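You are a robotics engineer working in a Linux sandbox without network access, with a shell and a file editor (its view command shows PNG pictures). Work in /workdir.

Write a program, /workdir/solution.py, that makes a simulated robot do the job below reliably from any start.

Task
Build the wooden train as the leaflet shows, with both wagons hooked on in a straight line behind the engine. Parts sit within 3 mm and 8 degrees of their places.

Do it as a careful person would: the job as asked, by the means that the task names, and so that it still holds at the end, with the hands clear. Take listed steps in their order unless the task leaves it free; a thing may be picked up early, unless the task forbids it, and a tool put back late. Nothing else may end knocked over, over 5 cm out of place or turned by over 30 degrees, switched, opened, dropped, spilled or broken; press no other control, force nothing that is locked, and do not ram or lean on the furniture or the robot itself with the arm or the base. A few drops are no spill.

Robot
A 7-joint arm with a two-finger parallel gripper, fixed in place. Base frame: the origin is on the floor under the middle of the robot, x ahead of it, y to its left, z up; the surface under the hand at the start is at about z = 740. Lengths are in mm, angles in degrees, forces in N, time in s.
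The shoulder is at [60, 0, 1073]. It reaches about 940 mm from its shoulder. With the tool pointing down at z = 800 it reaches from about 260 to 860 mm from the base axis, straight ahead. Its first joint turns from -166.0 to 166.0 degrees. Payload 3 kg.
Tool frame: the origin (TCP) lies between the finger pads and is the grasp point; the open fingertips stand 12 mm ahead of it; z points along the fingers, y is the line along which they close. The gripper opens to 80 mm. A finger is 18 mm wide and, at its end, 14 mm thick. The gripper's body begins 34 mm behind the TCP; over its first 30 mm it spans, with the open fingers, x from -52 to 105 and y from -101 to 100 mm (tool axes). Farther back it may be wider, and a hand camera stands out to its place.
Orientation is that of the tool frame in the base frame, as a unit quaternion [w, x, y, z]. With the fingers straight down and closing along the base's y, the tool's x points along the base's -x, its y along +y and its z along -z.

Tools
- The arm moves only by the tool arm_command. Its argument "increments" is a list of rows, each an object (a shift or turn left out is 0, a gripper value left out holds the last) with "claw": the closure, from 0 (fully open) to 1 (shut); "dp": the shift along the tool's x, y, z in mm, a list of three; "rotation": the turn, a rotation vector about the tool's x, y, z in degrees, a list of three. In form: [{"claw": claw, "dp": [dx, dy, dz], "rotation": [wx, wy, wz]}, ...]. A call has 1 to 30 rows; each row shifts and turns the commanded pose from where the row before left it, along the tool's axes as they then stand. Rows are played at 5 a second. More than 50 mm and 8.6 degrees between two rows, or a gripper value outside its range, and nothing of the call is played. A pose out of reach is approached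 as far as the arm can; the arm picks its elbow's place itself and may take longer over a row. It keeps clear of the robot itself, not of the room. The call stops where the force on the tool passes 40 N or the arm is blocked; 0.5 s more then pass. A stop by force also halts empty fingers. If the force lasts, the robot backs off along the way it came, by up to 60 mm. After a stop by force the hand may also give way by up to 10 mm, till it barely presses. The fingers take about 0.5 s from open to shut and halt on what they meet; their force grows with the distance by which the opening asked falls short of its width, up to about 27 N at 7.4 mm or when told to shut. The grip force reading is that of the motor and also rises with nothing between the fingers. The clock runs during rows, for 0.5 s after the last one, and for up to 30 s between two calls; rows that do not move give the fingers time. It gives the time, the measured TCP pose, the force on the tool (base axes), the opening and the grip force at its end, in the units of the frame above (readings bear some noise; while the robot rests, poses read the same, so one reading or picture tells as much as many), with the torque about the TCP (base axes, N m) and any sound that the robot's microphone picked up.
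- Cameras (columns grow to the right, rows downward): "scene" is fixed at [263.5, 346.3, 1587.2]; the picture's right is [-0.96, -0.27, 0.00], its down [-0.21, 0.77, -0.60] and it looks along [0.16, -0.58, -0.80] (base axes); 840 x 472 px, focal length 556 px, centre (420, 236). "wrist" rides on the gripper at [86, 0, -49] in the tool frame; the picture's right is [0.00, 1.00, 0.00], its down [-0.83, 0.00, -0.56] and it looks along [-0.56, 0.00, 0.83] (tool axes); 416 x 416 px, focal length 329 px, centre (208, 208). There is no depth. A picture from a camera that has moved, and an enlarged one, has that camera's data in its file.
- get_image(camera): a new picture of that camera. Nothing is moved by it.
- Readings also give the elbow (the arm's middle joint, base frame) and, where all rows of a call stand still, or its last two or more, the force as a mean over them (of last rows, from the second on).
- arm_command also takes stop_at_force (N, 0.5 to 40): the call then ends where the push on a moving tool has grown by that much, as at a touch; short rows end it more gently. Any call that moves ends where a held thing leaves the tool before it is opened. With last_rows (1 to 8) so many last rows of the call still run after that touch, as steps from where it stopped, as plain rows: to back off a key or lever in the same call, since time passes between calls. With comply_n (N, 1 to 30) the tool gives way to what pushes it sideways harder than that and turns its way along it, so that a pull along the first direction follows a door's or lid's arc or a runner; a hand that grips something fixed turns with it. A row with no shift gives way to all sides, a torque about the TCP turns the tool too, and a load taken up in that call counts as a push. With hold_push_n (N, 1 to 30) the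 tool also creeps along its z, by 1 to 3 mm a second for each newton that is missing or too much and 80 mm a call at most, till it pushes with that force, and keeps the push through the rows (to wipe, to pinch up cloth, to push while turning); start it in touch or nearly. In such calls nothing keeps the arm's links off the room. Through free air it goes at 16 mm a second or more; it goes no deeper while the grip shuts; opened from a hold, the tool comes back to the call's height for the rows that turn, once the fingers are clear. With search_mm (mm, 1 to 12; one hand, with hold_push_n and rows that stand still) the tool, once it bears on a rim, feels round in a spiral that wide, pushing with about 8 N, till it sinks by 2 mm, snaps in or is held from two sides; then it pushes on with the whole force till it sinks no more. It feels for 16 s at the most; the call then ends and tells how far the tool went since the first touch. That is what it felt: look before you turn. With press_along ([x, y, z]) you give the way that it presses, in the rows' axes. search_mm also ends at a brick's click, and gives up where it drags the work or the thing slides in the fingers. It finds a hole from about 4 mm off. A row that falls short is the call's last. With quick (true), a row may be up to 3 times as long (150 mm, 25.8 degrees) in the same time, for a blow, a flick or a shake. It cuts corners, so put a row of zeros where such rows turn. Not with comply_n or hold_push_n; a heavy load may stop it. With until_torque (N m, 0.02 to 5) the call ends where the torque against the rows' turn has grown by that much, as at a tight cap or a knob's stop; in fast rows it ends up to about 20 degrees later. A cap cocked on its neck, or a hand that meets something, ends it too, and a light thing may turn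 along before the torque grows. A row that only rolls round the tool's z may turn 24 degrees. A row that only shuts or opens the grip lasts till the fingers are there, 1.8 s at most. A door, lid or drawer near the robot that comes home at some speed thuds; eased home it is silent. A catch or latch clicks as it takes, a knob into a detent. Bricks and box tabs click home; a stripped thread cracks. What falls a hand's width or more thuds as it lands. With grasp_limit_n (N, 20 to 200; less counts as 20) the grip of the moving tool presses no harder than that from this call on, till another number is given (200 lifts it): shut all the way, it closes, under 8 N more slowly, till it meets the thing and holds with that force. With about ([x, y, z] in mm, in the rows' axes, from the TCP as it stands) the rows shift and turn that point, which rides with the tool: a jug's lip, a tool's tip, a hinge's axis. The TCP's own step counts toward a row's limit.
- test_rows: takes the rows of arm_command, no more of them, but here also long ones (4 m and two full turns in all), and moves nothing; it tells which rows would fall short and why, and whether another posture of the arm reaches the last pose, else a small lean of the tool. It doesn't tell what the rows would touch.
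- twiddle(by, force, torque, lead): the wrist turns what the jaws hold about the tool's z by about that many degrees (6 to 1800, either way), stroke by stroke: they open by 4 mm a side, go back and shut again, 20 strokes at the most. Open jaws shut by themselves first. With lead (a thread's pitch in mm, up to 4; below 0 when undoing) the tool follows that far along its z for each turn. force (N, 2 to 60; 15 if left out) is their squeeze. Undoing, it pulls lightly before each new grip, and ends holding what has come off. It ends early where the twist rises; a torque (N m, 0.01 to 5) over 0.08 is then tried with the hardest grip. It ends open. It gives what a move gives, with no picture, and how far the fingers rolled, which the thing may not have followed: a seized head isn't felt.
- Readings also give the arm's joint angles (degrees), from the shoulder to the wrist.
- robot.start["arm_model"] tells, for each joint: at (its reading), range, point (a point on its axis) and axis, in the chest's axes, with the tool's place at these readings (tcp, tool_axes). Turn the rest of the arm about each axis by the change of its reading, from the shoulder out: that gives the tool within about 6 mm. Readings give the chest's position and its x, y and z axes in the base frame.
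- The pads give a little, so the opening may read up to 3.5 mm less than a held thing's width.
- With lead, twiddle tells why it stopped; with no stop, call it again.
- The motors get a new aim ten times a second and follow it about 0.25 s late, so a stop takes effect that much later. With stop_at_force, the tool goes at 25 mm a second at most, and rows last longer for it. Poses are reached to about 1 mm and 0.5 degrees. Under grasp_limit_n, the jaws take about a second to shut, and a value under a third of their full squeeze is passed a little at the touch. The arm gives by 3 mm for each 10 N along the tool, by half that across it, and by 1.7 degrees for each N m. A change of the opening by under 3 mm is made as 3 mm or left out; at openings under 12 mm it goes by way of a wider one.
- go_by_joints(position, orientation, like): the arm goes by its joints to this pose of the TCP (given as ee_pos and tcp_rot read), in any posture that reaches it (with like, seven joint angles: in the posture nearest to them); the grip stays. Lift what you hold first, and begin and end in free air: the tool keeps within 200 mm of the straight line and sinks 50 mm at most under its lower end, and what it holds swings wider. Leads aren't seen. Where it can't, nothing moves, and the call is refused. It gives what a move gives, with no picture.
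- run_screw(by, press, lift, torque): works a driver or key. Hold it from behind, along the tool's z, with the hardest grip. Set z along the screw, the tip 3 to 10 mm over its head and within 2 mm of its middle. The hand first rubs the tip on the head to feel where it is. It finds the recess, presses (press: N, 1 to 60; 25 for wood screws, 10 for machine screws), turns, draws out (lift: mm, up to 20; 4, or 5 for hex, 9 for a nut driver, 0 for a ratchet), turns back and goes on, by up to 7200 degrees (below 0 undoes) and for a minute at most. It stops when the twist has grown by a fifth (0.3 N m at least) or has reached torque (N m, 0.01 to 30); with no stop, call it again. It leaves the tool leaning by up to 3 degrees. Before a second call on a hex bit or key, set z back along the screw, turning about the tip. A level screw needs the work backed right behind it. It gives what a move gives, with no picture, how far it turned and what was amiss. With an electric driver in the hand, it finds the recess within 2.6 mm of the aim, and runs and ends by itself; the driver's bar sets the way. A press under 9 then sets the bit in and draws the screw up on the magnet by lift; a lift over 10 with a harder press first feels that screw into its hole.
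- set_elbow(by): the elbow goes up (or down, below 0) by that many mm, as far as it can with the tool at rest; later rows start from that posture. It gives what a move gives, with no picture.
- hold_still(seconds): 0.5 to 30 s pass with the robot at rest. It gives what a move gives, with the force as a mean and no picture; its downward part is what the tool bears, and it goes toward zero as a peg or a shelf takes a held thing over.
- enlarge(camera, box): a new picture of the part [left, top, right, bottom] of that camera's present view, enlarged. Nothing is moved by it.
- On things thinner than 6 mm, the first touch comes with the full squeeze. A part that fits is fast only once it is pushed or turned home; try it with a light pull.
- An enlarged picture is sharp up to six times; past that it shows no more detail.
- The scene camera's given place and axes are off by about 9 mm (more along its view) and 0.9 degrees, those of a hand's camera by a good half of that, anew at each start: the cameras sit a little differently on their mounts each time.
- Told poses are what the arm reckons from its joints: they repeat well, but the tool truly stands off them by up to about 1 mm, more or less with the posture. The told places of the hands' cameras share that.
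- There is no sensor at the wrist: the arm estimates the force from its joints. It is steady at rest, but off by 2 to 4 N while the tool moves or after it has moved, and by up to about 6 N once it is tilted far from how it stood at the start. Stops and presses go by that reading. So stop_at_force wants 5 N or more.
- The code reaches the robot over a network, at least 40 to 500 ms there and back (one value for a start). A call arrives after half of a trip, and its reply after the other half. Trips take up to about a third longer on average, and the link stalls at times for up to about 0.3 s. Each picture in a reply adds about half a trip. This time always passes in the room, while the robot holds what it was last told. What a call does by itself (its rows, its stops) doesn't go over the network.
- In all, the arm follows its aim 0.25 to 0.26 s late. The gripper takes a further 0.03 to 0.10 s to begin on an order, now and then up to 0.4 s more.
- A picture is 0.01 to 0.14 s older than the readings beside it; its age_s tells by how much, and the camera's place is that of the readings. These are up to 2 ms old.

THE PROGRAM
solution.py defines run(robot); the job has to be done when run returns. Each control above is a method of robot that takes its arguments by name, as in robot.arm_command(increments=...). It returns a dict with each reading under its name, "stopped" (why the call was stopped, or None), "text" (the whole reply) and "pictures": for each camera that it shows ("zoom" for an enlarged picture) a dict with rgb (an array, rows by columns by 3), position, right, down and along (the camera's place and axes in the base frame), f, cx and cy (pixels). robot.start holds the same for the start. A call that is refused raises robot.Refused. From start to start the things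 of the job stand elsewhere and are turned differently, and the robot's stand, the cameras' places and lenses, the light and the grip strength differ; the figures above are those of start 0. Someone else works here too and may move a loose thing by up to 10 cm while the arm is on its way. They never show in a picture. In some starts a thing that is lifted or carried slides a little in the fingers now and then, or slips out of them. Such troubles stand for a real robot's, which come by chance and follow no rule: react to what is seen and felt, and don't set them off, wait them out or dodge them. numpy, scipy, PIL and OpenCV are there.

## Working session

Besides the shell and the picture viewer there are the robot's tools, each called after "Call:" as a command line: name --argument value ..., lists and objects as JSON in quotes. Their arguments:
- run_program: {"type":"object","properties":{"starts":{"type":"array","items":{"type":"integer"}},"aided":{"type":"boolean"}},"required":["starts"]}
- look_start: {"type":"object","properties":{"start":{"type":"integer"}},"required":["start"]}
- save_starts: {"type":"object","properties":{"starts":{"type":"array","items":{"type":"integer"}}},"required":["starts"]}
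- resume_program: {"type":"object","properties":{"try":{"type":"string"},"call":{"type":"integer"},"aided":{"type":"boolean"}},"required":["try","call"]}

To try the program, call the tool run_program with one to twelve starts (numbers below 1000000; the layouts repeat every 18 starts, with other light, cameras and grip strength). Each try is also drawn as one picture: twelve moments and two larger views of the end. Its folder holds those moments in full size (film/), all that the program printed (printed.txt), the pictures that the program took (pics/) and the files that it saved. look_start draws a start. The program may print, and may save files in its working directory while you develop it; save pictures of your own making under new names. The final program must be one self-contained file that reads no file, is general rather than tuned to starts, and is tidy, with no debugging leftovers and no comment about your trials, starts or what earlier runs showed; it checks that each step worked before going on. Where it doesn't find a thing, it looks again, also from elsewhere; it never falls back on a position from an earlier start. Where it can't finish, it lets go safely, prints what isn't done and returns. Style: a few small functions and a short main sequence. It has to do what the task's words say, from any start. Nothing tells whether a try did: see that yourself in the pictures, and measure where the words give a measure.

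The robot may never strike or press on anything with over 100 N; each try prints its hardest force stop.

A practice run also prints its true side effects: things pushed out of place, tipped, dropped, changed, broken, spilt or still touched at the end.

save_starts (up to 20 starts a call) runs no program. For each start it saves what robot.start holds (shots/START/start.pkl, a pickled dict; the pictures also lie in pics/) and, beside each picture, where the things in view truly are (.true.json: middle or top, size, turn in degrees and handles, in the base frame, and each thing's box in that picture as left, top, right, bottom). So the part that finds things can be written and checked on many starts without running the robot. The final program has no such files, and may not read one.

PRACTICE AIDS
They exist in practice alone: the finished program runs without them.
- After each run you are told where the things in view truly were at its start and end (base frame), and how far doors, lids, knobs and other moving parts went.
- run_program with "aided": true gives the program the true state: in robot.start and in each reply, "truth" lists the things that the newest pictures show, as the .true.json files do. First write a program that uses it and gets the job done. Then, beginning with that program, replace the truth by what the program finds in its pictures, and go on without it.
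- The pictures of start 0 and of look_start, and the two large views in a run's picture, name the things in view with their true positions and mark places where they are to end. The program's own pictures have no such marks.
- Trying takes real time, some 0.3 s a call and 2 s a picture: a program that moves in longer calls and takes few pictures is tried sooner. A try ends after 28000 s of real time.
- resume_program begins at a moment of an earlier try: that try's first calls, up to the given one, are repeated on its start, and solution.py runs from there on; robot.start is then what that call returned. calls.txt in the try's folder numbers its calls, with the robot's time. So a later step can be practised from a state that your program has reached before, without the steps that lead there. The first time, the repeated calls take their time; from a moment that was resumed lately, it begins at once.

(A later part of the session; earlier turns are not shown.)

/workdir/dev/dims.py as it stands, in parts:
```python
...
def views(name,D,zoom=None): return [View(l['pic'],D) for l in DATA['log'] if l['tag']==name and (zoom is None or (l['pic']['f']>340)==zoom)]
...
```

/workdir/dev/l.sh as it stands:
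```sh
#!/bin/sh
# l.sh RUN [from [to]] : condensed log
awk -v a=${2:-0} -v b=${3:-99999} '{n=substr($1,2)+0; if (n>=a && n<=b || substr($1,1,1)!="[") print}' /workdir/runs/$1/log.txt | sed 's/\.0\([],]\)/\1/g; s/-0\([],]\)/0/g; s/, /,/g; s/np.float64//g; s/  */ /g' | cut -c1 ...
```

```bash
cd /workdir; cat > dev/o2.py <<'E'
import pickle,re,glob,sys
for run in sys.argv[1:]:
    S=pickle.load(open(f'/workdir/runs/{run}/views.pkl','rb'))
    for nm,z in (('dome',813),('chimney',818)):
        out=[]; last=None
        for e in S:
            if not e['truth']: continue
            d=[t for t in e['truth'] if nm in t['name']]
            if not d: continue
            d=d[0]; st=abs(d['centre'][2]-z)<2.5 and d['tilt']<12
            cur='H' if e['held']==nm else (f"{d['tilt']}" + ('*' if e['held'] else '') + f"/{d['yaw']:.0f}"*0 if st else 'x')
            if cur!=last: out.append(cur)
            last=cur
        print(run,nm,' '.join(out))
E
python3 dev/o2.py 057_start8 057_start1 058_start1 058_start8 058_start9 058_start16; dev/l.sh 058_start8 245 2000 | grep -E "MOVE|TROUBLE" | head -12;  dev/l.sh 058_start9 300 2000 | grep -E "MOVE|TROUBLE" | head -8; dev/l.sh 058_start16 388 2000 | grep -E "MOVE|TROUBLE" | head -8
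```

```text
057_start8 dome x H 8 8* 8 8* 8 8* 8 8* 8 8* x H x H 8 8* 8 8* x H x H x H 8 8* 8 8* x H x H 8 8* 8 8* 8 8* 8 8* 8 8* 8 8* 8 8* x
057_start8 chimney x H 8 H 8 H 8 H 8 H 8 8* 8 8* 8 H 8 H 8 8* 8 8* 8 8* 8 H 8 H 3 3* 3 3* 5* 5 H 3 H 8 H 8 H 8 H 8 H 8 H 8
057_start1 dome x H x H x H 7 7* 8* 8 8* x
057_start1 chimney x H 8 H 8
058_start1 dome x H x H 8 H 8 H 8 H x H x H x H 6 H 4 H x H 8 H x H x
058_start1 chimney x H 8 8* 8 8* 8 8* 8 8* 8 8* x H 8 8* 8 8* 8 8* 8 8* 8 8* 8 8* 8 8* x H x H x H 8 8* 8
058_start8 dome x H 8 H x H 8 8* 8 8* 8 8* 8 8* 8 8* 8 8* 8 8* 8 8* 8 8* 8 8* 8 8* 8 8* 8 8* 8 8* 8 8* 8 8* 8 8* 8 8* 8 8* 8 8* 8 8* 8 8* 8 8* 8 8* 8 8* 8 8* 8 8* 8 8* 8 8* 8 8* 8 8* 8 8* 8 8* 8 8* 8 8* 8 8* 8 8* 8 8* 8 8* 8 8* 8 8* 8 8* 8 8* 8 8* 8 8* 8 8* 8 8* 8 8* 8 8* 8
058_start8 chimney x H 8 8* 8 x H x H x H x H x H x H x H x H x H x H x H x H x H x H x H x H x H x H x H x H x H x H x H x H x H x H x H x H x H x H x H x H x H x H x H x H x H x H x H x H x H x H x H x H x H x H x H x H x H x
058_start9 dome x H 8 H 4 H 8 H 7 H 6 H x H 8 8* 8 8* 8 8* 8 8* 8 8* 8 8* 8 8* 8 8* 8 8* 8 8* 8 8* 8 8* 8 8* 8 8* 8 8* 8 8* 8 8* 8 8* 8 8* 8 8* 8 8* 8 8* 8 8* 8 8* 8 8* 8 8* 8 8* 8 8* 8 8* 8 8* 8 8* 8 8* 8 8* 8 8* 8 8* 8 8* 8 8* 8 8* 8
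058_start9 chimney x H 8 8* 8 8* 8 8* 8 8* 8 8* 8 8* 8 8* x H x H x H x H x H x H x H x H x H x H x H x H x H x H x H x H x H x H x H x H x H x H x H x H x H x H x H x H x H x H x H x H x H x H x H x H x H x H x
058_start16 dome x H 8 H 4 4* 4 4* 4 4* 4 4* 4 4* 4 4* 4 4* 4 4* 4 4* 4 4* 4 4* 4 4* 4 4* 4 4* 4 4* 4 4* 4 4* 4 4* 4 4* 4 4* 4 4* 4 4* 4 4* 4 4* 4 4* 4 4* 4 4* 4 4* 4 4* 4 4* 4 4* 4 4* 4 4* 4 4* 4 4* 4 4* 4
058_start16 chimney x H x H x H x H x H x H x H x H 8 8* x 8 x H x H x H x H x H x H x H x H x H x H x H x H x H x H x H x H x H x H x H x H x H x H x H x H x H x H x H x H x H x H x H x H x H x H x H x H x
[278 t504] TROUBLE no way to move the chimney v110 [0.51,0.51] [0.37,0.37]
[313 t563] MOVE 3 chimney PARK cost 53 grip [-4,0,41] 24 from [26,460,756,72,6,19] to [5,357,781,59,-32,-54]
[332 t607] MOVE 3 chimney PARK cost 5 grip [0,0,37] 24 from [4,356,777,-45,0,0 to [4,370,777,-45,0,0
[352 t640] MOVE 3 chimney PARK cost 3 grip [0,0,37] 24 from [4,370,777,76,0,0] to [4,370,777,75,0,0]
[372 t671] MOVE 3 chimney PARK cost 3 grip [0,0,37] 24 from [4,371,777,151,0 0] to [4,370,777,150,0 0]
[392 t702] MOVE 3 chimney PARK cost 3 grip [0,0,37] 24 from [4,371,777,-59,0,0 to [4,370,777,-60,0,0
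[413 t737] MOVE 3 chimney PARK cost 3 grip [0,0,37] 24 from [4,370,777,-60,0,0 to [4,370,777,-60,0,0
[433 t765] MOVE 3 chimney PARK cost 3 grip [0,0,37] 24 from [4,370,777,75,0,0] to [4,370,777,75,0,0]
[453 t797] MOVE 3 chimney PARK cost 3 grip [0,0,37] 24 from [4,371,777,-30,0,0 to [4,370,777,-30,0,0
[473 t828] MOVE 3 chimney PARK cost 3 grip [0,0,37] 24 from [4,370,777,-30,0,0 to [4,370,777,-30,0,0
[493 t856] MOVE 3 chimney PARK cost 3 grip [0,0,37] 24 from [4,370,777,60,0,0] to [4,370,777,60,0,0]
[513 t886] MOVE 3 chimney PARK cost 3 grip [0,0,37] 24 from [4,370,777,90,0 0] to [4,370,777,90,0,0]
[343 t620] MOVE 3 chimney PARK cost 61 grip [-4,0,39] 24 from [17,791,756,-47,7,-7] to [-1,427,756,85,1,10]
[362 t656] MOVE 3 chimney PARK cost 42 grip [-4,0,40] 24 from [-1,425,756,86,-1,-11] to [-1,428,756,85,-1,-11]
[382 t690] MOVE 3 chimney PARK cost 42 grip [-4,0,40] 24 from [-1,429,756,85,-1,-11] to [-1,428,756,85,-1,-11]
[401 t724] MOVE 3 chimney PARK cost 42 grip [-4,0,40] 24 from [-1,429,756,85,-1,-11] to [-1,428,756,85,-1,-11]
[421 t759] MOVE 3 chimney PARK cost 42 grip [-4,0,40] 24 from [-1,428,756,84,-1,-11] to [-1,428,756,85,-1,-11]
[440 t793] MOVE 3 chimney PARK cost 42 grip [-4,0,40] 24 from [-1,429,756,85,0 -2] to [-1,428,756,85,0 -2]
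[459 t827] MOVE 3 chimney PARK cost 42 grip [-4,0,40] 24 from [-1,428,756,85,0 -2] to [-1,428,756,85,0 -2]
[479 t862] MOVE 3 chimney PARK cost 42 grip [-4,0,40] 24 from [-1,427,756,85,-1,-11] to [-1,428,756,85,-1,-11]
[401 t723] MOVE 3 chimney PARK cost 44 grip [-4,0,40] 24 from [65,532,756,106,4,-14] to [24,391,756,-41,-11,9]
[422 t761] MOVE 3 chimney PARK cost 42 grip [-4,0,41] 24 from [24,389,756,-42,-15,14] to [28,402,756,0,-20,0
[442 t796] MOVE 3 chimney PARK cost 42 grip [-4,0,41] 24 from [28,401,756,-1,-20,0] to [24,391,756,-41,-15,13]
[462 t823] MOVE 3 chimney PARK cost 42 grip [-4,0,41] 24 from [24,391,756,-41,-15,13] to [28,402,756,0,-20,0
[482 t856] MOVE 3 chimney PARK cost 42 grip [-4,0,41] 24 from [28,401,756,0,-20,0 to [28,402,756,0,-20,0
[502 t887] MOVE 3 chimney PARK cost 42 grip [-4,0,41] 24 from [28,402,756,0,-20,0 to [28,402,756,0,-20,0
[522 t917] MOVE 3 chimney PARK cost 42 grip [-4,0,41] 24 from [28,402,756,0 -20,0] to [28,402,756,0,-20,0
[542 t948] MOVE 3 chimney PARK cost 42 grip [-4,0,41] 24 from [28,402,756,0,-20,0 to [28,402,756,0,-20,0
```

```bash
cd /workdir && wc -l src/*.py && cat src/00_head.py src/10_geometry.py src/20_parts.py src/25_steps.py
```

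```text
   32 src/00_head.py
  149 src/10_geometry.py
  183 src/20_parts.py
   21 src/25_steps.py
  225 src/30_vision.py
  273 src/35_find.py
  142 src/40_arm.py
  411 src/50_plan.py
  302 src/60_eyes.py
  175 src/70_job.py
 1913 total
"""Builds the wooden train of the leaflet.

Every part is a small geometric model that is found by its colour and then fitted to the edges
in the wrist camera's pictures. Grasps are planned against those models, the part's seat in the
fingers and its place on the train are measured before each insertion, and each step is looked
at before the next begins. Lengths are in mm, angles in degrees, poses are 4x4 matrices.
"""
from collections import namedtuple
from contextlib import suppress
from functools import lru_cache
from itertools import chain, islice, product

import cv2
import numpy as np
from numpy.linalg import inv, norm
from scipy.optimize import least_squares
from scipy.spatial import ConvexHull, cKDTree
from scipy.spatial.transform import Rotation

TABLE = 740.0
SHOULDER = np.array([60.0, 0.0, 1073.0])
UP = np.array([0.0, 0.0, 1.0])


class Trouble(Exception):
    """A step that did not work out."""


class NoWay(Trouble):
    """A pose that the hand cannot get to."""


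# ---------------------------------------------------------------- poses

def pose(position=(0, 0, 0), turn=(0, 0, 0)):
    """A 4x4 pose from a position and a rotation vector in degrees."""
    T = np.eye(4)
    T[:3, :3] = Rotation.from_rotvec(turn, degrees=True).as_matrix()
    T[:3, 3] = position
    return T


def shift(x=0.0, y=0.0, z=0.0):
    return pose((x, y, z))


def spin(x=0.0, y=0.0, z=0.0):
    return pose(turn=(x, y, z))


def raised(T, height):
    return shift(z=height) @ T


def apply(T, points):
    return np.asarray(points, float) @ T[:3, :3].T + T[:3, 3]


def twist(T):
    """Position and rotation vector of a pose, as six numbers."""
    return np.r_[T[:3, 3], Rotation.from_matrix(T[:3, :3]).as_rotvec(degrees=True)]


def heading(T):
    return np.degrees(np.arctan2(T[1, 0], T[0, 0]))


def levelled(T):
    """The nearest pose that stands upright on the table."""
    return pose((*T[:2, 3], TABLE), (0, 0, heading(T)))


def differ(a, b):
    """Distance and angle between two poses."""
    step = twist(inv(a) @ b)
    return norm(step[:3]), norm(step[3:])


def between(a, b):
    """The angle between two unit vectors."""
    return np.degrees(np.arccos(np.clip(a @ b, -1, 1)))


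def wrap(angle):
    return (angle + 180.0) % 360.0 - 180.0


def unit(v):
    return v / np.maximum(norm(v, axis=-1, keepdims=True), 1e-9)


# ---------------------------------------------------------------- shapes

def circle(radius, x=0.0, y=0.0, z=0.0, n=24):
    a = np.linspace(0, 2 * np.pi, n, endpoint=False)
    return np.c_[x + radius * np.cos(a), y + radius * np.sin(a), np.full(n, float(z))]


def lathe(profile, x=0.0, y=0.0, n=24):
    """Corners of a turned solid whose profile is a list of (radius, height)."""
    return np.vstack([circle(r, x, y, z, n) for r, z in profile])


def box(xs, ys, zs, bevel=0.0):
    corners = np.array(list(product(xs, ys, zs)), float)
    inward = np.sign(corners.mean(0) - corners) * bevel
    return np.vstack([corners + inward * (1 - axis) for axis in np.eye(3)])


class Shape:
    """A union of coloured convex solids, with the rims of its holes."""

    def __init__(self, solids, rims=()):
        self.colours = [colour for colour, _ in solids]
        self.rims = list(rims)
        hulls = [ConvexHull(corners) for _, corners in solids]
        self.corners = [hull.points[hull.vertices] for hull in hulls]
        self.planes = [np.unique(hull.equations.round(5), axis=0).astype(np.float32)
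                       for hull in hulls]
        edges = [self._edges(hull) for hull in hulls] + [self._rim(rim) for rim in self.rims]
        self.edge, self.tangent, self.left, self.right = (np.vstack(e) for e in zip(*edges))
        self.sharp = np.sum(self.left * self.right, 1) < 0.3
        self.sharp |= np.all(self.left == self.right, 1)
        self.skin = self._skin(hulls)
        self.centre = (self.skin.min(0) + self.skin.max(0)) / 2
        self.radius = norm(self.skin - self.centre, axis=1).max()

    @staticmethod
    def _edges(hull):
        """Points along the hull's edges, their directions and the two faces' normals."""
        normals, spacing, rows = hull.equations[:, :3], max(1.5, hull.area ** 0.5 / 100), []
        for i, j in product(range(len(normals)), range(3)):
            k = hull.neighbors[i, j]
            if k > i and normals[i] @ normals[k] < 0.9999:
                a, b = hull.points[np.delete(hull.simplices[i], j)]
                n = int(norm(b - a) / spacing) + 1
                rows += [(a + (b - a) * (s + 0.5) / n, b - a, normals[i], normals[k])
                         for s in range(n)]
        points, along, left, right = np.array(rows).transpose(1, 0, 2)
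        return points, unit(along), left, right

    @staticmethod
    def _rim(rim):
        points, facing = rim
        normals = np.tile([0.0, 0.0, facing], (len(points), 1))
        return points, unit(np.roll(points, -1, 0) - np.roll(points, 1, 0)), normals, normals

    @staticmethod
    def _skin(hulls):
        """An even scatter of points over the surface."""
        points, spacing = [], max(3.0, max(hull.area for hull in hulls) ** 0.5 / 50)
        for hull in hulls:
            for corners in hull.points[hull.simplices]:
                n = int(norm(corners - np.roll(corners, 1, 0), axis=1).max() / spacing) + 1
                i, j = np.triu_indices(n + 1)
                points.append(np.c_[i, j - i, n - j] @ corners / n)
        points = np.vstack(points)
        _, first = np.unique((points / spacing).round(), axis=0, return_index=True)
        return points[first]

    def joined(self, bodies):
        """This shape with other (shape, pose) bodies fixed to it."""
        bodies = [(self, np.eye(4))] + bodies
        return Shape([(colour, apply(T, corners)) for shape, T in bodies
                      for colour, corners in zip(shape.colours, shape.corners)],
                     [(apply(T, rim), facing) for shape, T in bodies for rim, facing in shape.rims])

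    def hides(self, points, eye, margin=0.3):
        """Which points (shape's frame) are hidden from the eye by this shape?"""
        hidden = np.zeros(len(points), bool)
        rays = (points - eye).astype(np.float32)
        for planes, corners in zip(self.planes, self.corners):
            middle = corners.mean(0)
            aside = norm(np.cross(unit(rays), middle - eye), axis=1)
            near = np.flatnonzero(aside < norm(corners - middle, axis=1).max() + abs(margin))
            height = (planes[:, :3] @ eye + planes[:, 3] + margin).astype(np.float32)
            slope = rays[near] @ planes[:, :3].T
            t = -height / np.where(slope == 0, np.float32(1e-9), slope)
            enter = np.where(slope < 0, t, 0).max(1)
            hidden[near] |= enter < np.where(slope >= 0, t, 1).min(1).clip(max=1)
        return hidden


def bounds(shape, T=np.eye(4)):
    """The box round a shape at the pose T."""
    corners = apply(T, np.vstack(shape.corners))
    return np.array([[corners.min(0), corners.max(0)]])


def landed(shape, T):
    """The pose T, raised or lowered till the shape's lowest corner is at height 0."""
    return raised(T, -bounds(shape, T)[0, 0, 2])


def peg(x, y, foot, top, radius=5.1):
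    return 'wood', lathe([(radius, foot), (radius, top - 2.3), (radius - 1.8, top)], x, y, 16)


def chassis(colour, eye):
    """Solids and rims of a vehicle; x points to its rear, z = 0 is the table."""
    solids, rims = [], []
    for x, side in product((-37, 37), (-1, 1)):
        for paint, profile in (('black', [(16.7, 27.2), (16.7, 35.0)]),
                               ('wood', [(5.0, 34.0), (5.0, 35.8)])):
            u, v, w = lathe(profile).T
            solids.append((paint, np.c_[u + x, side * w, v + 16.8]))
    solids += [('wood', box((56, 86.7), (-9.9, 9.9), (12, 18.5), 0.6)), peg(77, 0, 18.5, 36.5, 3.9)]
    if eye:
        solids.append(('wood', box((-87.8, -56), (-11, 11), (22, 29.2))))
        rims.append((circle(5.1, -77, 0, 29.2), 1))
    return solids + [(colour, box((-57.8, 57.8), (-26, 26), (12, 30), 2.2))], rims


def vehicle(colour, load, sockets=(), eye=True):
    solids, rims = chassis(colour, eye)
    return Shape(solids + load, rims + list(sockets))


def drilled(colour, corners, holes, top, radius=5.6):
    """One solid with upright through holes; top(y) is the height of its upper face."""
    rims = []
    for x, y in holes:
        upper = circle(radius, x, y)
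        upper[:, 2] = top(upper[:, 1])
        rims += [(upper, 1), (circle(radius, x, y), -1)]
    return Shape([(colour, corners)], rims)


def block(colour, length, width, height, holes):
    corners = box((-length / 2, length / 2), (-width / 2, width / 2), (0, height))
    return drilled(colour, corners, holes, lambda y: height)


def extrude(ys, zs, length):
    return np.vstack([np.c_[np.full(len(ys), x), ys, zs] for x in (-length / 2, length / 2)])


def boiler():
    a = np.radians(np.linspace(-145, 145, 27))
    return drilled('red', extrude(22 * np.sin(a), 18 + 22 * np.cos(a), 69.6), [(-17, 0), (17, 0)],
                   lambda y: 18 + np.sqrt(22 ** 2 - y ** 2), 5.4)


def roof():
    def top(y):
        return 14.9 - 4.9 * (y / 26.6) ** 2
    ys = np.linspace(-26.6, 26.6, 9)
    corners = extrude(np.r_[ys, -26.6, 26.6], np.r_[top(ys), 0, 0], 41.6)
    return drilled('black', corners, [(0, -12), (0, 12)], top, 5.7)


def ring(colour):
    corners = lathe([(15.6, 0), (17.1, 1.5), (17.1, 20.5), (15.6, 22)])
    return drilled(colour, corners, [(0, 0)], lambda y: 22, 5.5)


def turned(colour, *profiles, dowel=False):
    foot = [('wood', lathe([(3.8, 0), (5, 1.5), (5, 14)], n=16))] if dowel else []
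    return Shape(foot + [(colour, lathe(profile)) for profile in profiles])


def leaflet(margin=0):
    """The A3 sheet on its stand; x points from the middle of its foot to behind it."""
    return Shape([('white', apply(spin(y=-60), box((-margin, 297), (-210, 210), (-2, 1 + margin))))])


class Kind:
    """What is known of a sort of part.

    turn:  the least turn about its upright axis that leaves it the same (0 if it is round).
    grips: (point, azimuths of the hand, width, cost) for each way to hold it upright.
    falls: (turn, heights on its axis at which to hold it) for each other way it can rest.
    lean:  how far it may lean when it is let go, and still settle upright.
    rocks: the leans to the side that it can have in its seat.
    entry: the turns from its seat's heading at which it is best put in, if not just any.
    """

    def __init__(self, colour, shape, turn, grips=(), falls=(), lean=14, rocks=(0,), entry=()):
        self.colour, self.shape, self.turn, self.grips = colour, shape, turn, grips
        self.falls, self.lean, self.rocks, self.entry = falls, lean, rocks, entry
        self.rests = [np.eye(4)] + [landed(shape, spin(*fall)) for fall, _ in falls]

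    def rest(self, T):
        """The number of the rest that a pose is nearest to."""
        return int(np.argmax([rest[2, :3] @ T[2, :3] for rest in self.rests]))

    def grounded(self, T):
        """The nearest pose that rests on the table."""
        rest = self.rests[self.rest(T)]
        return levelled(T @ inv(rest)) @ rest


ACROSS, ALONG, AROUND = (0, 180), (90, 270), tuple(range(0, 360, 15))
ON_SIDE, ON_END, OVER = (90, 0, 0), (0, 90, 0), (180, 0, 0)
TILTS = (0, 12, -12, 24, -24, 35, -35, 45, -45, 53)


def grips(azimuths, width, heights, x=0.0, cost=0.0):
    """Grips at several heights, the first one preferred."""
    return [((x, 0, z), azimuths, width, cost + 2 * i) for i, z in enumerate(heights)]


def catalogue():
    two, three = [(-18.5, 0), (18.5, 0)], [(-37, 0), (0, 0), (37, 0)]
    as_block = (180, grips(ACROSS, 40, (16, 20, 25)) + grips(ALONG, 72, (16,), cost=25),
                [(ON_SIDE, [11]), (ON_END, [11])])
    as_ring = 0, grips(AROUND, 34, (16, 20, 25)), [(ON_END, [11])]
    engine = vehicle('green', [peg(-36.5, 0, 30, 50.3), peg(-2.5, 0, 30, 50.3),
                               peg(37, -12, 30, 83.2), peg(37, 12, 30, 83.2)], eye=False)
    goods = vehicle('blue', [peg(x, y, 30, 85) for x, y in three])
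    milk = vehicle('red', [('red', box((-55.8, 55.8), (-22, 22), (30, 41.8)))],
                   [(circle(13.7, x, y, 41.8, 40), 1) for x, y in three])
    churn = turned('white', [(11.2, 0), (13.1, 1.9), (13.1, 29.8), (7.7, 39)],
                   [(7.7, 39), (7.7, 42.8)], [(10.4, 42.8), (10.4, 46.3), (9.4, 47.3)])
    chimney = turned('black', [(9, 14), (9, 34.2)],
                     [(9, 34.2), (11.9, 39), (11.9, 43), (11.3, 45.2)], dowel=True)
    dome = turned('yellow', [(11.1, 14), (11.1, 24.8), (8.4, 31.2), (4, 34)], dowel=True)
    return {
        'engine': Kind('green', engine, 360, grips(ACROSS, 34, (58, 68), x=37)),
        'goods wagon': Kind('blue', goods, 360, grips(AROUND, 10, (60, 68, 76))),
        'milk wagon': Kind('red', milk, 360, grips(ACROSS, 52, (24, 29))),
        'plank': Kind('green', block('green', 110, 40, 12, three), 180,
                      [((x, 0, 14), ACROSS, 40, abs(x) / 2) for x in (0, -25, 25)]),
        'boiler': Kind('red', boiler(), 180,
                       grips(ACROSS, 44, (23, 26)) + grips(ALONG, 70, (26,), cost=25),
                       [(ON_END, [18]), (OVER, [18])]),
        'orange block': Kind('orange', block('orange', 72, 40, 22, two), *as_block),
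        'teal block': Kind('teal', block('teal', 72, 40, 22, two), *as_block),
        'spare plank': Kind('wood', block('wood', 100, 40, 16, [(-28, 0), (28, 0)]), 180),
        'cab': Kind('yellow', block('yellow', 35.6, 49.6, 44, [(0, -12), (0, 12)]), 180,
                    grips(ACROSS, 50, (28, 36)) + grips(ALONG, 36, (28, 36), cost=5),
                    [(ON_SIDE, [22, 32]), (ON_END, [22, 32])]),
        'roof': Kind('black', roof(), 180,
                     grips(ALONG, 42, (14,)) + grips(ACROSS, 54, (14,), cost=3),
                     [(ON_END, [7]), (OVER, [2])]),
        'white ring': Kind('white', ring('white'), *as_ring),
        'yellow ring': Kind('yellow', ring('yellow'), *as_ring),
        'churn': Kind('white', churn, 0, grips(AROUND, 26, (27, 32)), [(ON_END, [20, 27])]),
        'chimney': Kind('black', chimney, 0, grips(AROUND, 24, (37,)),
                        [((0, 83.4, 0), [39]), (OVER, [24])], 3, (0, 7, -7), ALONG),
        'dome': Kind('yellow', dome, 0, grips(AROUND, 22, (26,)),
                     [(ON_END, [21, 25, 29])] + [((0, tilt, 0), [19]) for tilt in (113, 151, 180)],
                     6, (0, 7, -7)),
        'lamp': Kind('orange', turned('orange', [(9.5, 0), (9.5, 32.4), (7.9, 34)]), 0,
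                     grips(AROUND, 19, (25, 30, 34)), [(ON_END, [20, 28])]),
    }


def hand_boxes(opening):
    """The hand as boxes (low corner, high corner) in the tool frame; the fingers come first."""
    boxes = []
    for side in (-1, 1):
        boxes.append([(-9, 9), side * (opening / 2 + np.array([0, 14])), (-12, 12)])
        boxes.append([(-10.5, 10.5), side * (opening / 2 + np.array([6, 27])), (-34, -10)])
    boxes += [[(-22, 22), (-101, 101), (-58, -34)], [(-32, 32), (-104, 104), (-150, -58)],
              [(-53, -25), (-21, 21), (-90, -44)], [(70, 110), (-15, 15), (-80, -33)],
              [(25, 80), (-8, 8), (-105, -60)], [(-55, 55), (-55, 55), (-260, -105)]]
    return np.sort(np.array(boxes, float), axis=2).transpose(0, 2, 1)


@lru_cache(maxsize=None)
def hand_shape(opening, pieces=4):
    """The first few of those boxes as a shape."""
    return Shape([('black', box(*corners.T)) for corners in hand_boxes(opening)[:pieces]])


# The leaflet's steps: part, the vehicle that takes it, its seat there, and how far it slides on.
STEPS = (
    ('boiler', 'engine', (-19.5, 0, 30), 20.3),
    ('cab', 'engine', (37, 0, 30), 53.2),
    ('roof', 'engine', (37, 0, 74), 9.2),
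    ('chimney', 'engine', (-36.5, 0, 56), 14),
    ('dome', 'engine', (-2.5, 0, 56), 14),
    ('goods wagon', 'engine', (154, 0, 0), 14.5),
    ('orange block', 'goods wagon', (-18.5, 0, 30), 55),
    ('white ring', 'goods wagon', (37, 0, 30), 55),
    ('yellow ring', 'goods wagon', (-37, 0, 52), 33),
    ('teal block', 'goods wagon', (18.5, 0, 52), 33),
    ('plank', 'goods wagon', (0, 0, 74), 11),
    ('milk wagon', 'goods wagon', (154, 0, 0), 14.5),
    ('churn', 'milk wagon', (-37, 0, 30), 12),
    ('churn', 'milk wagon', (0, 0, 30), 12),
    ('churn', 'milk wagon', (37, 0, 30), 12),
    ('lamp', 'milk wagon', (77, 0, 18.5), 18),
)
```

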